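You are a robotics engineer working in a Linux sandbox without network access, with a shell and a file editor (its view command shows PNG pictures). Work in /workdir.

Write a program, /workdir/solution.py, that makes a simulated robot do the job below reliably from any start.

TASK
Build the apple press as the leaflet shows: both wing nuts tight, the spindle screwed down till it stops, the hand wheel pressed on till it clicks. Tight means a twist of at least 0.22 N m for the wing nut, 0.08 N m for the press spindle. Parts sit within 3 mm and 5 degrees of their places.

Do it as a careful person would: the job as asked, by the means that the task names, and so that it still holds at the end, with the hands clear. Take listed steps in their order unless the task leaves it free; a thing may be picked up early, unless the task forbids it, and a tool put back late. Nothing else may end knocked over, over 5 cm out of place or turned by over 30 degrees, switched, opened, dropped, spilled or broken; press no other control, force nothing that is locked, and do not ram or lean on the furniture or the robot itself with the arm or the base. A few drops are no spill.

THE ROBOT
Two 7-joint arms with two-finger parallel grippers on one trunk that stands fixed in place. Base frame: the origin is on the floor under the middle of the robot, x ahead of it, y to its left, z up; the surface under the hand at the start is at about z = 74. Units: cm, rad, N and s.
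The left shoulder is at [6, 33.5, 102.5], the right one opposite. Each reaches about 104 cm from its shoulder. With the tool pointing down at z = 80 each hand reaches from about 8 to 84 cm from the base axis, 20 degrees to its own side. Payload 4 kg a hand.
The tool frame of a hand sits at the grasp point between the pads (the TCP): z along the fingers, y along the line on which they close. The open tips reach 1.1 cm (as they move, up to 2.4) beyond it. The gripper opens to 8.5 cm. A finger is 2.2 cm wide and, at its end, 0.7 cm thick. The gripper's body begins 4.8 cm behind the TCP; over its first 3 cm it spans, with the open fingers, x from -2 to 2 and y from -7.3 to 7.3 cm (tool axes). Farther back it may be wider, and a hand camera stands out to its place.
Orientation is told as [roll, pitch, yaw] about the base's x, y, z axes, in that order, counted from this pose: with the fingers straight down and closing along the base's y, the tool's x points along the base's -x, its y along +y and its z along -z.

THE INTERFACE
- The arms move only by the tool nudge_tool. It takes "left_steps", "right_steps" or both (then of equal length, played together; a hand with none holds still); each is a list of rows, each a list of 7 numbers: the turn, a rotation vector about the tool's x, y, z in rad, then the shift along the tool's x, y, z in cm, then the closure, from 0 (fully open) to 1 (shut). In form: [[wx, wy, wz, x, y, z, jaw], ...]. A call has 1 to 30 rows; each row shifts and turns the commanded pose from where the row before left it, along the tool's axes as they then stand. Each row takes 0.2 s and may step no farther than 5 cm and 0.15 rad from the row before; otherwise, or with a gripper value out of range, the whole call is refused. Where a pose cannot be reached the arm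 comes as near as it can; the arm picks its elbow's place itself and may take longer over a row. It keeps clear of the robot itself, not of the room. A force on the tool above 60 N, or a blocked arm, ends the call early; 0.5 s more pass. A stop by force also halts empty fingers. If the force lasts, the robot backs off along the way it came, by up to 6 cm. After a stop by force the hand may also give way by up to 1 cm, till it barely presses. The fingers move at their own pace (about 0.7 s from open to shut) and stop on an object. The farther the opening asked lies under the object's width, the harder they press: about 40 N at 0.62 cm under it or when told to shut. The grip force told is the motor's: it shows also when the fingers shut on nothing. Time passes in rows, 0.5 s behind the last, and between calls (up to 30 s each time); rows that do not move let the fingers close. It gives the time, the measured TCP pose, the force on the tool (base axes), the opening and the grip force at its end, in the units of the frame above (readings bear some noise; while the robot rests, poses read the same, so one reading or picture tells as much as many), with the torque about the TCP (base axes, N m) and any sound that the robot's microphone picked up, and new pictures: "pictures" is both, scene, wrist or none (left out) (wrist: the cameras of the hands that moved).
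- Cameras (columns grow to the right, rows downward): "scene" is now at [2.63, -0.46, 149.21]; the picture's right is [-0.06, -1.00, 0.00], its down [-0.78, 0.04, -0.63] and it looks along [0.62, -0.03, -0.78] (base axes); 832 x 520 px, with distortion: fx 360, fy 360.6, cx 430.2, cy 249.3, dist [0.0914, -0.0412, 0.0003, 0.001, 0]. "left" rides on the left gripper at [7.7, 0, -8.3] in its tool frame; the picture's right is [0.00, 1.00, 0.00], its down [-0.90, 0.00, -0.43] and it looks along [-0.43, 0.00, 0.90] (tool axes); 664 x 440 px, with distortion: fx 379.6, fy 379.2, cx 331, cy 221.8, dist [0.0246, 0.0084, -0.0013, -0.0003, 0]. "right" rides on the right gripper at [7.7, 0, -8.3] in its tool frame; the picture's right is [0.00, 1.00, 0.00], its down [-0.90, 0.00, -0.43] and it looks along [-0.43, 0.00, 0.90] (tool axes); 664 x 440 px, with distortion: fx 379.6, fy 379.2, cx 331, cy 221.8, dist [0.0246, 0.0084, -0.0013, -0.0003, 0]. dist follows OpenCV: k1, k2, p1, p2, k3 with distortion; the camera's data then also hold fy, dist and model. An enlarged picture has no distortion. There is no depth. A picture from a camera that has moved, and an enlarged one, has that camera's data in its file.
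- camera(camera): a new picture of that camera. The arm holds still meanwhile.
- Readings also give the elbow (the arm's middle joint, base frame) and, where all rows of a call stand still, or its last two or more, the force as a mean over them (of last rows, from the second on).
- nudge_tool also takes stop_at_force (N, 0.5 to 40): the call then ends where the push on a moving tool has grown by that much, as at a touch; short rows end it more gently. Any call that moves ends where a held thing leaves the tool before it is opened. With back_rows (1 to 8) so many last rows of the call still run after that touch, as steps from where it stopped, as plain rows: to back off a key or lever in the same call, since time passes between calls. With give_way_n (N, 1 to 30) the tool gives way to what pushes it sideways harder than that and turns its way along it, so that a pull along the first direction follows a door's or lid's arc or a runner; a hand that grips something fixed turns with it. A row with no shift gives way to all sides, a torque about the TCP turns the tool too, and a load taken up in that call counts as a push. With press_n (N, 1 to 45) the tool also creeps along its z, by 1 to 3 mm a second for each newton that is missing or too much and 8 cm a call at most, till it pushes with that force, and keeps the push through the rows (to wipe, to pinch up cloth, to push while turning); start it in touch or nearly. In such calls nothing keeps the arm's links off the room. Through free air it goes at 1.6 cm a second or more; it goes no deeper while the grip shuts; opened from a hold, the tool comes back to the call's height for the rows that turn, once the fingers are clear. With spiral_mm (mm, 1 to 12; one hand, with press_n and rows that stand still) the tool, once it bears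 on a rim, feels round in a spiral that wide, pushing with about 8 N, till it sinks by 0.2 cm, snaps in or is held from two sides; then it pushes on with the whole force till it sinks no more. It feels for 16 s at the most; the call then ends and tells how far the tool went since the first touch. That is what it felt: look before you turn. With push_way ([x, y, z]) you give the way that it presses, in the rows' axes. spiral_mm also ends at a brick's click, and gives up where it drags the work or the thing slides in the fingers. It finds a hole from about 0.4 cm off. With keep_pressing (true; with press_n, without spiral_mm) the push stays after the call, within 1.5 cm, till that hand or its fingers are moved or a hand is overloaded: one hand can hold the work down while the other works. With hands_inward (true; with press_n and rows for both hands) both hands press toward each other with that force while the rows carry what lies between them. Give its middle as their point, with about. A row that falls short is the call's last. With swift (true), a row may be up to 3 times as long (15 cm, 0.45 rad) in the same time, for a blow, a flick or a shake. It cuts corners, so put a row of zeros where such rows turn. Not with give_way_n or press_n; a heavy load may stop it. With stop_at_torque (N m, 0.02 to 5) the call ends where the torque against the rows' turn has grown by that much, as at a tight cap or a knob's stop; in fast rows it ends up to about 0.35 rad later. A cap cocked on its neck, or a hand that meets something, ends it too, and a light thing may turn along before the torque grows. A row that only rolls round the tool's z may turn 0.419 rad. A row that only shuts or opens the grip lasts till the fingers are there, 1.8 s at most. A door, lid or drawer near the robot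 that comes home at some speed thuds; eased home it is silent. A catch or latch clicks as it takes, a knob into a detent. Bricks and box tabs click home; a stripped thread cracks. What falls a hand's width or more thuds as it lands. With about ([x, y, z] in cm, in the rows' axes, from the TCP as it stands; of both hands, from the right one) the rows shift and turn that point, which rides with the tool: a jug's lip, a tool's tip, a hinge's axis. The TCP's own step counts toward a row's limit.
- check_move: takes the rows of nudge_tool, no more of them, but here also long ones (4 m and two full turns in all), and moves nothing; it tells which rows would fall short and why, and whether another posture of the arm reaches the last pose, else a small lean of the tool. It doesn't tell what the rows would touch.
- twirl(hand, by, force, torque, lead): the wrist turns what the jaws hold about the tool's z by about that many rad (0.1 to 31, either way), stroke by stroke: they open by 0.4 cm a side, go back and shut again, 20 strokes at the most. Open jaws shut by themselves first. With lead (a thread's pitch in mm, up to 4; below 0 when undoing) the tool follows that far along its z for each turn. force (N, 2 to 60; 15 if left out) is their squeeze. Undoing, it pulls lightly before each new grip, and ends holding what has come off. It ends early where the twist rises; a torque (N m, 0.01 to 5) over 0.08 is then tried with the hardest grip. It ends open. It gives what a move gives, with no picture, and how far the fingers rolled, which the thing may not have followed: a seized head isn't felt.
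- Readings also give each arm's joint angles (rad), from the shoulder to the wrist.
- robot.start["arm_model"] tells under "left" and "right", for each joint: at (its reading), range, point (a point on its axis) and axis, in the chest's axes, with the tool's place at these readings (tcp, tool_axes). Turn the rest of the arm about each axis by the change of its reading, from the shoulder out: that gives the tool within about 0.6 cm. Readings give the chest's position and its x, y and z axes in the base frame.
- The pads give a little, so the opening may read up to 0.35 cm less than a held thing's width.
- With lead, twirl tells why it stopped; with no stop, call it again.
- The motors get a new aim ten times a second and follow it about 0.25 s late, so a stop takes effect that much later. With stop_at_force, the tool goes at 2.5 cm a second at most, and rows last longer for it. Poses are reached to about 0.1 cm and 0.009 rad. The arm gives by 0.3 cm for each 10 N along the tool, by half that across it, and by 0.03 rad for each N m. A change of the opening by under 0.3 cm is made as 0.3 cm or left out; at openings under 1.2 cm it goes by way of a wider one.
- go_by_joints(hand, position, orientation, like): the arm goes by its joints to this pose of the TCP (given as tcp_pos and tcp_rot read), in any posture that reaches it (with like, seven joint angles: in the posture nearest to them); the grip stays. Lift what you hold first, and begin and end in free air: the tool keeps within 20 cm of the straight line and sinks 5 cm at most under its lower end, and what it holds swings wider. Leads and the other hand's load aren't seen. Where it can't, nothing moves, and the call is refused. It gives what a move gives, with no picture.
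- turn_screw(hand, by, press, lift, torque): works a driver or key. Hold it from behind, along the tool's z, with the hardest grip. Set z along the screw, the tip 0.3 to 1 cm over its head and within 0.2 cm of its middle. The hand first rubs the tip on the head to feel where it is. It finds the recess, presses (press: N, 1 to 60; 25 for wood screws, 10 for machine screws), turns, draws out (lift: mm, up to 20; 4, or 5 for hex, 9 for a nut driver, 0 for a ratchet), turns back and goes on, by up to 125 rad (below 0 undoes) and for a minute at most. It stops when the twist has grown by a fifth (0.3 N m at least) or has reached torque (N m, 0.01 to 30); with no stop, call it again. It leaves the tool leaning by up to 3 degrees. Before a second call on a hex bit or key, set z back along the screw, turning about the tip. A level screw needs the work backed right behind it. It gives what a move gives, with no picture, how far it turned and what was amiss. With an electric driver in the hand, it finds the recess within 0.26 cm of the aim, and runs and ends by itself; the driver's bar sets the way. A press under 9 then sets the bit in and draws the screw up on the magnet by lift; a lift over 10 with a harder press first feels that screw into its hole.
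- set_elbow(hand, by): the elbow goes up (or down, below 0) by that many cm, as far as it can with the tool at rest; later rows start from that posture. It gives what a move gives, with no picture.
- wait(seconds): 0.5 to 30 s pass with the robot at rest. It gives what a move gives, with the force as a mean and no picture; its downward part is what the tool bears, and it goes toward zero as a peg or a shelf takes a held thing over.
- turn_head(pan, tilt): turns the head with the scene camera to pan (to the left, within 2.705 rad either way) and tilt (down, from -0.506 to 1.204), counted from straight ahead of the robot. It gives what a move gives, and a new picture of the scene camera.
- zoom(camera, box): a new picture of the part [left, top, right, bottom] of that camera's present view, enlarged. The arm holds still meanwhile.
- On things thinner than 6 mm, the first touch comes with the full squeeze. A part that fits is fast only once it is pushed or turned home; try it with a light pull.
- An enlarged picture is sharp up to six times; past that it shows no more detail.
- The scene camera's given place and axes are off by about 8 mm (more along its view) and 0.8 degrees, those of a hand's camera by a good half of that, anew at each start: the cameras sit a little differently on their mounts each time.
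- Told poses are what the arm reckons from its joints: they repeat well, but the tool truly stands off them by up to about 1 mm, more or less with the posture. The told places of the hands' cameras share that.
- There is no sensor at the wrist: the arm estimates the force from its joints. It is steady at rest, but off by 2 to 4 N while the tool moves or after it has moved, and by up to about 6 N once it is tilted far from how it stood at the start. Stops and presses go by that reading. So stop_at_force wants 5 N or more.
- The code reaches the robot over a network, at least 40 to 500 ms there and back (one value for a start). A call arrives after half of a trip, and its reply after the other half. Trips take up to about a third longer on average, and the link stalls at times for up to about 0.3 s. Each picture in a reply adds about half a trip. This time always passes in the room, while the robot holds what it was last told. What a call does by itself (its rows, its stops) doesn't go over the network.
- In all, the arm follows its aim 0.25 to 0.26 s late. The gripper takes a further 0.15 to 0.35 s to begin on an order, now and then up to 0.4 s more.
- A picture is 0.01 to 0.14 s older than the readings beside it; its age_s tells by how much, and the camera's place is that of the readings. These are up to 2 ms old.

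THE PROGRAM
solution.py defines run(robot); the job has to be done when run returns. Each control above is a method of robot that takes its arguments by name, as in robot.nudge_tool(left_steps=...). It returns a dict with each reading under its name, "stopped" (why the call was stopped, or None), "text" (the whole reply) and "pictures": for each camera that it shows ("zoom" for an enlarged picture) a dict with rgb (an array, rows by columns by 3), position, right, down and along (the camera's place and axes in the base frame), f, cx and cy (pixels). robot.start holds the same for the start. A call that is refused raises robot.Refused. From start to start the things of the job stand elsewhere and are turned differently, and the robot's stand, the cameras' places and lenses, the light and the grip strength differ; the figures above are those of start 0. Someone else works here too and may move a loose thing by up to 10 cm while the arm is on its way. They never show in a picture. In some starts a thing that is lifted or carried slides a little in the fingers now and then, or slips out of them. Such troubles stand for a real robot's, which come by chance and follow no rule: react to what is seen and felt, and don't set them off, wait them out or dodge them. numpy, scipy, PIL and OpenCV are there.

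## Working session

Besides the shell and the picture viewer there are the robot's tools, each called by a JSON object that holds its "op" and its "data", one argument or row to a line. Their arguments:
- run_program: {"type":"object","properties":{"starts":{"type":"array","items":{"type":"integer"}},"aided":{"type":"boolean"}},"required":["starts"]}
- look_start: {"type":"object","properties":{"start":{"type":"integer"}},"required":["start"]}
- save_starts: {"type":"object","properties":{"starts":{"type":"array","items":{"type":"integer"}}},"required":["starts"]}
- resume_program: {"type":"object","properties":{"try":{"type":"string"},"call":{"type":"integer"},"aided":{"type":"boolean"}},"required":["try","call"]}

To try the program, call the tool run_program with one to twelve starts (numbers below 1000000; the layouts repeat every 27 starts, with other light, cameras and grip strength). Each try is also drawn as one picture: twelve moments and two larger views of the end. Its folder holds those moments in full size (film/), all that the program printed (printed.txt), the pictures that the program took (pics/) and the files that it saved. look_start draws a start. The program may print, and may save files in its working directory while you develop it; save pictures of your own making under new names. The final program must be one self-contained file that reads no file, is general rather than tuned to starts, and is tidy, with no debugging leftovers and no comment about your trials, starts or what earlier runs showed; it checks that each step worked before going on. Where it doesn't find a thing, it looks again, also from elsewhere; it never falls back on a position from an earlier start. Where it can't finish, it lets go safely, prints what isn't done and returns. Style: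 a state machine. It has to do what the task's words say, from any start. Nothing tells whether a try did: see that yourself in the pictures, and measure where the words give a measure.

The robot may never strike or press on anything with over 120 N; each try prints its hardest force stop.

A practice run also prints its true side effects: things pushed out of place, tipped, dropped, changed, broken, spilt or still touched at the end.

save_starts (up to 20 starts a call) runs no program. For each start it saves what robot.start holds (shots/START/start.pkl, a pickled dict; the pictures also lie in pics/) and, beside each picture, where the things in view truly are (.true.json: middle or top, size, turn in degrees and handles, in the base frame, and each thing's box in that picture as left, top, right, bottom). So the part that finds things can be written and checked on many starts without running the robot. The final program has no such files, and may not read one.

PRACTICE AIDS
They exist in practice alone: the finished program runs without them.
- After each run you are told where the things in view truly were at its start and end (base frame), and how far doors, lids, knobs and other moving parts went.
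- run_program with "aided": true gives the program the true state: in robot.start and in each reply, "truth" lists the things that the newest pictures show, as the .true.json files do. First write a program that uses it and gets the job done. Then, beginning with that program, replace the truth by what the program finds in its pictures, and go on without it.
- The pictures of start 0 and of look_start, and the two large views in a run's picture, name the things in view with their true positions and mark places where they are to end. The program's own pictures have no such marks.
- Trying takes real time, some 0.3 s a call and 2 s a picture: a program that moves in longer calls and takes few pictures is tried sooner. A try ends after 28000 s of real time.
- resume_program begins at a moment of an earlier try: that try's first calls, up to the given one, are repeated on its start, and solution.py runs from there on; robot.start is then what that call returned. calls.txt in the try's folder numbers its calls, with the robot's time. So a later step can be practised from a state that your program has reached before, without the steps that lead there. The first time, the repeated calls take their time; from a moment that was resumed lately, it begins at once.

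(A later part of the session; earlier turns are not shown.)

{"op": "resume_program", "data": {
  "try": "029_start115",
  "call": 352,
  "aided": true
}}

```text
start 115: the program ran to its end; ended at 703 s after 34 calls; force stops 0; side effects: none; picture: runs/031_start115/film.png
truly, at the start (base frame, cm): steel juice cup middle [49.6, -32.2, 75.8], turned -2.0 degrees; juice pan middle [92.1, -25.0, 75.3], turned 168.0 degrees; basket stave middle [58.2, 49.7, 79.1], turned -92.0 degrees; basket stave middle [58.0, 45.7, 79.1], turned -92.0 degrees; basket stave middle [57.9, 41.7, 79.1], turned -92.0 degrees; basket stave middle [57.8, 37.7, 79.1], turned -92.0 degrees; basket stave middle [57.7, 33.7, 79.1], turned -92.0 degrees; basket stave middle [63.2, 49.6, 79.1], turned -92.0 degrees; basket stave middle [63.0, 45.6, 79.1], turned -92.0 degrees; basket stave middle [62.9, 41.6, 79.1], turned -92.0 degrees; basket stave middle [62.8, 37.6, 79.1], turned -92.0 degrees; basket stave middle [62.7, 33.6, 79.1], turned -92.0 degrees; basket hoop middle [78.9, 47.8, 74.9], turned -43.0 degrees; pressing plate middle [55.7, 61.5, 78.3], turned -36.0 degrees; cross beam middle [51.3, -10.7, 75.0], turned -68.0 degrees; wing nut middle [71.4, -1.6, 74.7], turned 100.0 degrees
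truly, at the end (base frame, cm): steel juice cup middle [55.7, 15.0, 77.0], turned 89.0 degrees; juice pan middle [66.2, 15.0, 80.9], turned -90.0 degrees; basket stave middle [72.8, 15.0, 84.5], turned 90.0 degrees; basket stave middle [71.8, 18.1, 84.5], turned 126.0 degrees; basket stave middle [69.2, 20.0, 84.5], turned 162.0 degrees; basket stave middle [69.3, 10.1, 84.5], turned -162.0 degrees; basket stave middle [66.0, 19.9, 84.5], turned -162.0 degrees; basket stave middle [62.4, 14.9, 84.5], turned 90.0 degrees; basket stave middle [71.9, 12.0, 84.5], turned -126.0 degrees; basket stave middle [63.4, 18.0, 84.5], turned -126.0 degrees; basket stave middle [66.1, 10.1, 84.5], turned 162.0 degrees; basket stave middle [63.5, 11.9, 84.5], turned 126.0 degrees; basket hoop middle [67.7, 15.0, 88.5], turned -88.0 degrees; pressing plate middle [67.6, 15.0, 85.9], turned -156.0 degrees; cross beam middle [51.3, -10.7, 75.0], turned -68.0 degrees; wing nut middle [51.9, 23.4, 74.7], turned 0.0 degrees
```

```bash
cd /workdir && ls runs | tail -30 && tail -60 runs/031_start115/log.txt
```

```text
024_start203
024_start204
024_start205
025_start203
026_start203
027_start106
027_start107
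027_start108
027_start109
027_start110
027_start111
027_start112
027_start113
028_start0
028_start10
028_start109
028_start112
028_start15
028_start16
028_start7
029_start114
029_start115
029_start116
029_start117
029_start118
029_start119
029_start120
029_start121
030_start117
031_start115
[352 0] resume, off 0.054
[352 0] >> review
[356 652]    match base sup 0.70 n 336 d [-0.143  0.089 -0.063] deg [0. 0. 0.] col 0.00
[356 652]    match cup sup 0.87 n 215 d [-0.078 -0.021  0.118] deg [0. 0. 0.] col 0.00
[356 652]    match hoop sup 0.94 n 483 d [ 0.136 -0.016  0.106] deg [0. 0. 0.] col 0.00
[356 652]    match plate sup 0.82 n 280 d [ 0.271 -0.06   0.083] deg [0. 0. 0.] col 0.00
[356 652]    review hoop [ 0.136 -0.016] plate [ 0.271 -0.06 ] cpu 2
[356 652] >> centre
[359 661]    match plate sup 0.79 n 146 d [ 0.09  -0.155  0.125] deg [0. 0. 0.] col 0.00
[362 665]    match plate sup 0.85 n 135 d [ 0.157 -0.022 -0.051] deg [0. 0. 0.] col 0.00
[367 673] >> review
[371 680]    match base sup 0.66 n 335 d [-0.151  0.102 -0.042] deg [ 0.   0.  -0.1] col 0.00
[371 680]    match cup sup 0.86 n 213 d [-0.079 -0.059  0.115] deg [0. 0. 0.] col 0.00
[371 680]    match hoop sup 0.93 n 484 d [ 0.122 -0.031  0.096] deg [0. 0. 0.] col 0.00
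[371 680]    match plate sup 0.78 n 280 d [ 0.063 -0.162  0.1  ] deg [0. 0. 0.] col 0.00
[371 680]    review hoop [ 0.122 -0.031] plate [ 0.063 -0.162] cpu 2
[371 680] >> centre
[374 687]    match plate sup 0.90 n 148 d [-0.117 -0.07  -0.016] deg [0. 0. 0.] col 0.00
[377 691]    match plate sup 0.82 n 141 d [-0.188 -0.098 -0.122] deg [0. 0. 0.] col 0.00
[382 698] >> review
[386 703]    match base sup 0.75 n 335 d [-0.138  0.1   -0.046] deg [0. 0. 0.] col 0.00
[386 703]    match cup sup 0.86 n 211 d [-0.066 -0.027  0.094] deg [0. 0. 0.] col 0.00
[386 703]    match hoop sup 0.95 n 484 d [ 0.145 -0.036  0.116] deg [0. 0. 0.] col 0.00
[386 703]    match plate sup 0.80 n 280 d [ 0.027 -0.014  0.095] deg [0. 0. 0.] col 0.00
[386 703]    review hoop [ 0.145 -0.036] plate [ 0.027 -0.014] cpu 2
[386 703] == PLAN 14 beam [ 51.41  -10.638  74.   ] left w 3.4 cost 0.7 lean 15 15 
[386 703] dev stop
[386 703] cpu 9.027
```

```bash
cd /workdir && wc src/* && cat build.py && cat dev/hook.py
```

```text
   265   1297   9834 src/10_geometry.py
   142   1079   8124 src/20_shapes.py
   372   2418  20766 src/30_vision.py
   167   1172   8742 src/40_arm.py
   127    674   6323 src/50_hand.py
   188   1144   8573 src/60_parts.py
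   171   1063   8716 src/70_plans.py
   275   1792  14638 src/75_bench.py
   591   3255  29987 src/85_job.py
  2298  13894 115703 total
"""python3 build.py [dev files...] [X.snap] [--lib|--final] -> solution.py (dev hook unless --final); tmp/sol.py for import"""
import sys,glob,base64,zlib
args=[a for a in sys.argv[1:] if not a.startswith('--')]
src=''.join(open(f).read() for f in sorted(glob.glob('/workdir/src/*.py')))
open('/workdir/tmp/sol.py','w').write(src)
def piece(f): return '_SNAP=globals().get("_SNAP",[])+[%r]\n'%base64.b64encode(zlib.compress(open(f,'rb').read())) if f.endswith('.snap') else open(f).read()
if '--lib' not in sys.argv:
    out=src if '--final' in sys.argv else src+''.join('\n\n'+piece(f) for f in args)+'\n\n'+open('/workdir/dev/hook.py').read()
    open('/workdir/solution.py','w').write(out)
# ---- dev hook (not part of the final program)
import pickle as _pk, traceback as _tb, time as _tm, os as _os, base64 as _b64, zlib as _zl, types as _ty
_LOG=open('log.txt','w'); _REC=[]; _STATE={'clock':0,'n':0,'truth':None,'stop':None}; _os.makedirs('dbg',exist_ok=True)
_G=globals()
def note(*a):
    with np.printoptions(precision=3,suppress=True,linewidth=200):
        print('[%d %.0f]'%(_STATE['n'],_STATE['clock']),*[('%.3f'%x if isinstance(x,float) else x) for x in a],file=_LOG,flush=True)
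class _Proxy:
    def __init__(s,r): s._r=r; s.start=r.start; s.Refused=r.Refused
    def __getattr__(s,name):
        f=getattr(s._r,name)
        def call(**k):
            _STATE['n']+=1
            if len(_REC)>_G.get('_MOST',1500): raise RuntimeError('too many calls')
            try: r=f(**k)
            except s.Refused as e:
                _REC.append((name,k,('refused',str(e)))); note('REFUSED',name,e); raise
            _STATE['clock']=r.get('clock',_STATE['clock']); _STATE['truth']=r.get('truth',_STATE['truth'])
            q=dict(r); q['pictures']={c:{**p,'rgb':None} for c,p in r.get('pictures',{}).items()}
            _REC.append((name,k,q))
            extra=[l for l in r['text'].split('\n') if l and not l.startswith(('clock','left_','right_','chest','head pan','every row','truth','picture','hardest press','stops so far')) and 'joints allow' not in l]
            if r['stopped'] or (extra and name not in('zoom','camera')):
                h='left' if 'left_steps' in k or k.get('hand')=='left' else 'right'
                note('  <%s>'%name,'|'.join(extra).replace('the force on the tool changed by as much as was asked','FORCE').replace("; the commanded pose now lies on the row's line, as far along as the tool got",'')[:300],'F',np.array(r.get(h+'_contact_force',0)),'T',np.array(r.get(h+'_torque',0)))
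            return r
        return call
def _named():
    d={}
    for k,kind in KINDS.items():
        d[id(kind)]=('kind',k); d[id(kind.shape)]=('shape',k)
        for i,r in enumerate(kind.rests): d[id(r)]=('rest',k,i)
    for i,s in enumerate(STEPS): d[id(s)]=('step',i)
    return d
def _freeze(o,memo,named):
    if id(o) in named: return ('@named',named[id(o)])
    if isinstance(o,_Proxy): return ('@robot',)
    if isinstance(o,_ty.MethodType): return ('@method',_freeze(o.__self__,memo,named),o.__name__)
    if isinstance(o,tuple) and hasattr(o,'_fields'): return ('@nt',type(o).__name__,{k:_freeze(v,memo,named) for k,v in o._asdict().items()})
    if type(o) in (list,tuple,set): return ('@'+type(o).__name__,[_freeze(v,memo,named) for v in o])
    if isinstance(o,dict): return ('@dict',type(o).__name__,[(_freeze(k,memo,named),_freeze(v,memo,named)) for k,v in o.items()])
    if isinstance(o,Exception): return ('@trouble',str(o),_freeze(getattr(o,'doubt',None),memo,named))
    if _G.get(type(o).__name__) is type(o) and hasattr(o,'__dict__'):
        if type(o).__name__ in('View','Chart'): return None
        if id(o) not in memo: memo[id(o)]=None; memo[id(o)]=(type(o).__name__,{k:_freeze(v,memo,named) for k,v in o.__dict__.items()})
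        return ('@obj',id(o))
    return o
def _thaw(f,memo,live,robot):
    if not isinstance(f,tuple): return f
    t=lambda x:_thaw(x,memo,live,robot); k=f[0]
    if k=='@named':
        n=f[1]; return STEPS[n[1]] if n[0]=='step' else KINDS[n[1]] if n[0]=='kind' else KINDS[n[1]].shape if n[0]=='shape' else KINDS[n[1]].rests[n[2]]
    if k=='@robot': return robot
    if k=='@trouble': return Trouble(f[1],t(f[2]))
    if k=='@method': return getattr(t(f[1]),f[2])
    if k=='@nt':
        c=_G[f[1]]; return c(**{**dict.fromkeys(c._fields),**{a:t(b) for a,b in f[2].items() if a in c._fields}})
    if k in('@list','@tuple','@set'): return {'@list':list,'@tuple':tuple,'@set':set}[k](t(v) for v in f[1])
    if k=='@dict': return (dict if f[1]=='dict' else _G[f[1]])({t(a):t(b) for a,b in f[2]})
    if f[1] not in live:
        c,d=memo[f[1]]; live[f[1]]=o=object.__new__(_G[c]); o.__dict__.update({a:t(b) for a,b in d.items()})
        if c=='Job' and 'number' in d: _upgrade(o)
        if c=='Job' and 'detours' not in d: o.detours=Counter()
        if c=='Job' and 'shifts' not in d: o.shifts=Counter(); o.turns=Counter(); o.offsets={}; o.reviewed=bool(o.reviews)
    return live[f[1]]
def _upgrade(j):
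    j.step=STEPS[min(j.number,len(STEPS)-1)]; j.setbacks=Counter(); j.reviews=0; j.aside={}; base=j.bench.named('base')
    for t in j.bench.things:
        t.step=min((q for q in STEPS[:j.number+1] if q.part==t.name),key=lambda q:t.shape.apart(t.pose,base[0].pose@q.offset),default=None) if t.__dict__.pop('built') else None
        t.done=bool(t.step) and t is not j.__dict__.get('seated')
    del j.number
_vinit=View.__init__
def _view_init(s,picture,*a,**k): _vinit(s,picture,*a,**k); s.rgb=picture['rgb']; s.n=_STATE['n']
View.__init__=_view_init
def _delta(a,b): return 'd',(b[:3,3]-a[:3,3]),'deg',np.degrees(turn_between(a,b)).round(1)
_match=Bench.match
def _dev_match(s,views,thing,freedoms,pose=None,shape=None):
    m=_match(s,views,thing,freedoms,pose,shape); note('   match',thing.name,'sup %.2f n %d'%(m.support,m.count),*_delta(thing.pose if pose is None else pose,m.pose),'col %.2f'%m.colour)
    for v in views:
        if not hasattr(v,'dbg'): v.dbg=v.rgb.copy(); v.best={}
        if v.best.get(id(thing),-1)>m.support: continue
        if id(thing) in v.best: v.dbg=v.rgb.copy()
        v.best[id(thing)]=m.support
        for u in v.project(v.outline(shape or thing.shape,m.pose,s.solids(thing))[0]): cv2.circle(v.dbg,(int(u[0]*16),int(u[1]*16)),12,(0,255,255) if not thing.step and thing.name!='base' else (0,255,0),-1,cv2.LINE_AA,4)
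        cv2.imwrite('dbg/%04d.jpg'%v.n,v.dbg[...,::-1])
    return m
Bench.match=_dev_match
_find=Bench.find
def _dev_find(s,chart,kind,*a,**k):
    t=_find(s,chart,kind,*a,**k); note('   find',kind.name,None if t is None else (t[:3,3],round(np.degrees(yaw_of(t))),t[2,:3])); return t
Bench.find=_dev_find
_hunt=Bench.hunt
def _dev_hunt(s,chart,thing,seats):
    b=_hunt(s,chart,thing,seats); t=b and b.pose
    if t is None: note('   hunt',thing.name,None); return t
    c=apply(t,(thing.shape.skin.min(0)+thing.shape.skin.max(0))/2); q=_STATE['truth'] and min(_STATE['truth'],key=lambda q:np.linalg.norm(q['centre']-c))
    note('   hunt',thing.name,c,'tilt %.0f'%np.degrees(acos(min(1,t[2,2]))),*(('truth',q['name'],q['centre']-c,'tilt',q['tilt']) if q else ()),"SEAT" if b.carrier else ""); return b
Bench.hunt=_dev_hunt
_read=Hand.read
def _dev_read(s,r): _read(s,r); s.squeeze=float(r[s.side+'_grip_force']); s.force=np.array(r[s.side+'_contact_force'],float)
Hand.read=_dev_read
_swing=Hand.swing
def _dev_swing(s,pose): d=s.drift(); r=_swing(s,pose); note('   swing',s.side,'drift %.2f -> %.2f'%(d,s.drift()),r); return r
Hand.swing=_dev_swing
def _lean(T): return round(np.degrees(acos(min(1,-T[2,2]))))
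_twist=Hand.twist
def _dev_twist(s): t=_twist(s); note('     twist',float(t),'F',s.force,'sq',s.squeeze,'q6 %.2f q7 %.2f'%(s.joints[5],s.wound())); return t
Hand.twist=_dev_twist
def _wrap_state(name):
    f=getattr(Job,name)
    def g(s):
        memo={}; top=_freeze(s,memo,_named()); _pk.dump((top,memo,_STATE['n'],name),open('dbg/%04d_%s.snap'%(_STATE['n'],name),'wb'))
        p=getattr(s,'plan',None); t=_tm.process_time()
        if name=='approach': note('== PLAN',STEPS.index(s.step),p.thing.name,p.thing.pose[:3,3],p.hand.side,'w %.1f cost %.1f'%(p.grip.width,p.cost),'lean',_lean(p.thing.pose@p.grip.tool),_lean(p.goal.anchor.pose@p.offset@p.grip.tool),'' if p.goal.final else 'STAGE')
        if name in('search','survey','recover','review','centre','drag','finish'): note('>>',name)
        if _STATE['stop'] and _STATE['stop'](s,name): note('dev stop'); return None
        nominal=p and p.thing.pose
        try: r=f(s)
        except Trouble as e: note('!! TROUBLE in',name,':',e); raise
        extra=()
        if name=='review': extra=[x for t,o in s.offsets.items() for x in (t.name,o[:2])]
        if name=='advance' and s.turns[s.thing]: extra=('turns',float(s.turns[s.thing]))
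        if p and name=='grasp': extra=('gap',p.hand.gap,'sq',p.hand.squeeze,'F',p.hand.force)
        if p and name=='insert': extra=_delta(p.goal.anchor.pose@p.offset,p.thing.pose)
        if name.startswith('reach') and s.hand: extra=(s.hand.side,'lean',_lean(s.hand.aim))
        if name.startswith(('turn','press')): extra=(s.strokes,'at',apply(inverse(s.bench.named('base')[0].pose),s.thing.pose[:3,3]))
        if p and name=='inspect' and _STATE['truth']:
            c=apply(p.thing.pose,(p.thing.shape.skin.min(0)+p.thing.shape.skin.max(0))/2); q=min(_STATE['truth'],key=lambda q:np.linalg.norm(q['centre']-c)); note('   truth',q['name'],q['centre']-c,q['yaw'],'tilt',q['tilt'],q['foot_top_z'])
        if extra or _tm.process_time()-t>8: note('  ',name,*extra,'cpu %.0f'%(_tm.process_time()-t))
        return r
    g.__name__=name; setattr(Job,name,g)
for _n in ('prepare','survey','choose','approach','grasp','carry','align','insert','reach_nut','turn_nut','reach_spindle','turn_spindle','press_wheel','advance','release','inspect','search','recover','review','centre','drag','finish'):
    if hasattr(Job,_n): _wrap_state(_n)
if '_STOP' in _G: _STATE['stop']=_STOP
_run=run
def run(robot):
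    try:
        P=_Proxy(robot)
        if '_SNAP' in _G:
            cands=[]
            for z in _SNAP:
                top,memo,n,name=_pk.loads(_zl.decompress(_b64.b64decode(z))); job=_thaw(top,memo,{},P); job.state=getattr(job,name)
                cands.append((sum(np.linalg.norm(h.pose[:3,3]-robot.start[h.side+'_tcp_pos']) for h in job.bench.hands if h.side+'_tcp_pos' in robot.start),n,job))
            e,_STATE['n'],job=min(cands,key=lambda c:c[0]); note('resume, off',e)
            _G.get('_resume',lambda j:j.run())(job)
        else: _run(P)
    except Exception as e: note(_tb.format_exc() if not isinstance(e,Trouble) else 'END'); print('DEV CRASH',repr(e)[:200])
    finally:
        note('cpu',_tm.process_time()); st=dict(robot.start); st['pictures']={}
        _pk.dump((st,_REC),open('rec.pkl','wb'))
```

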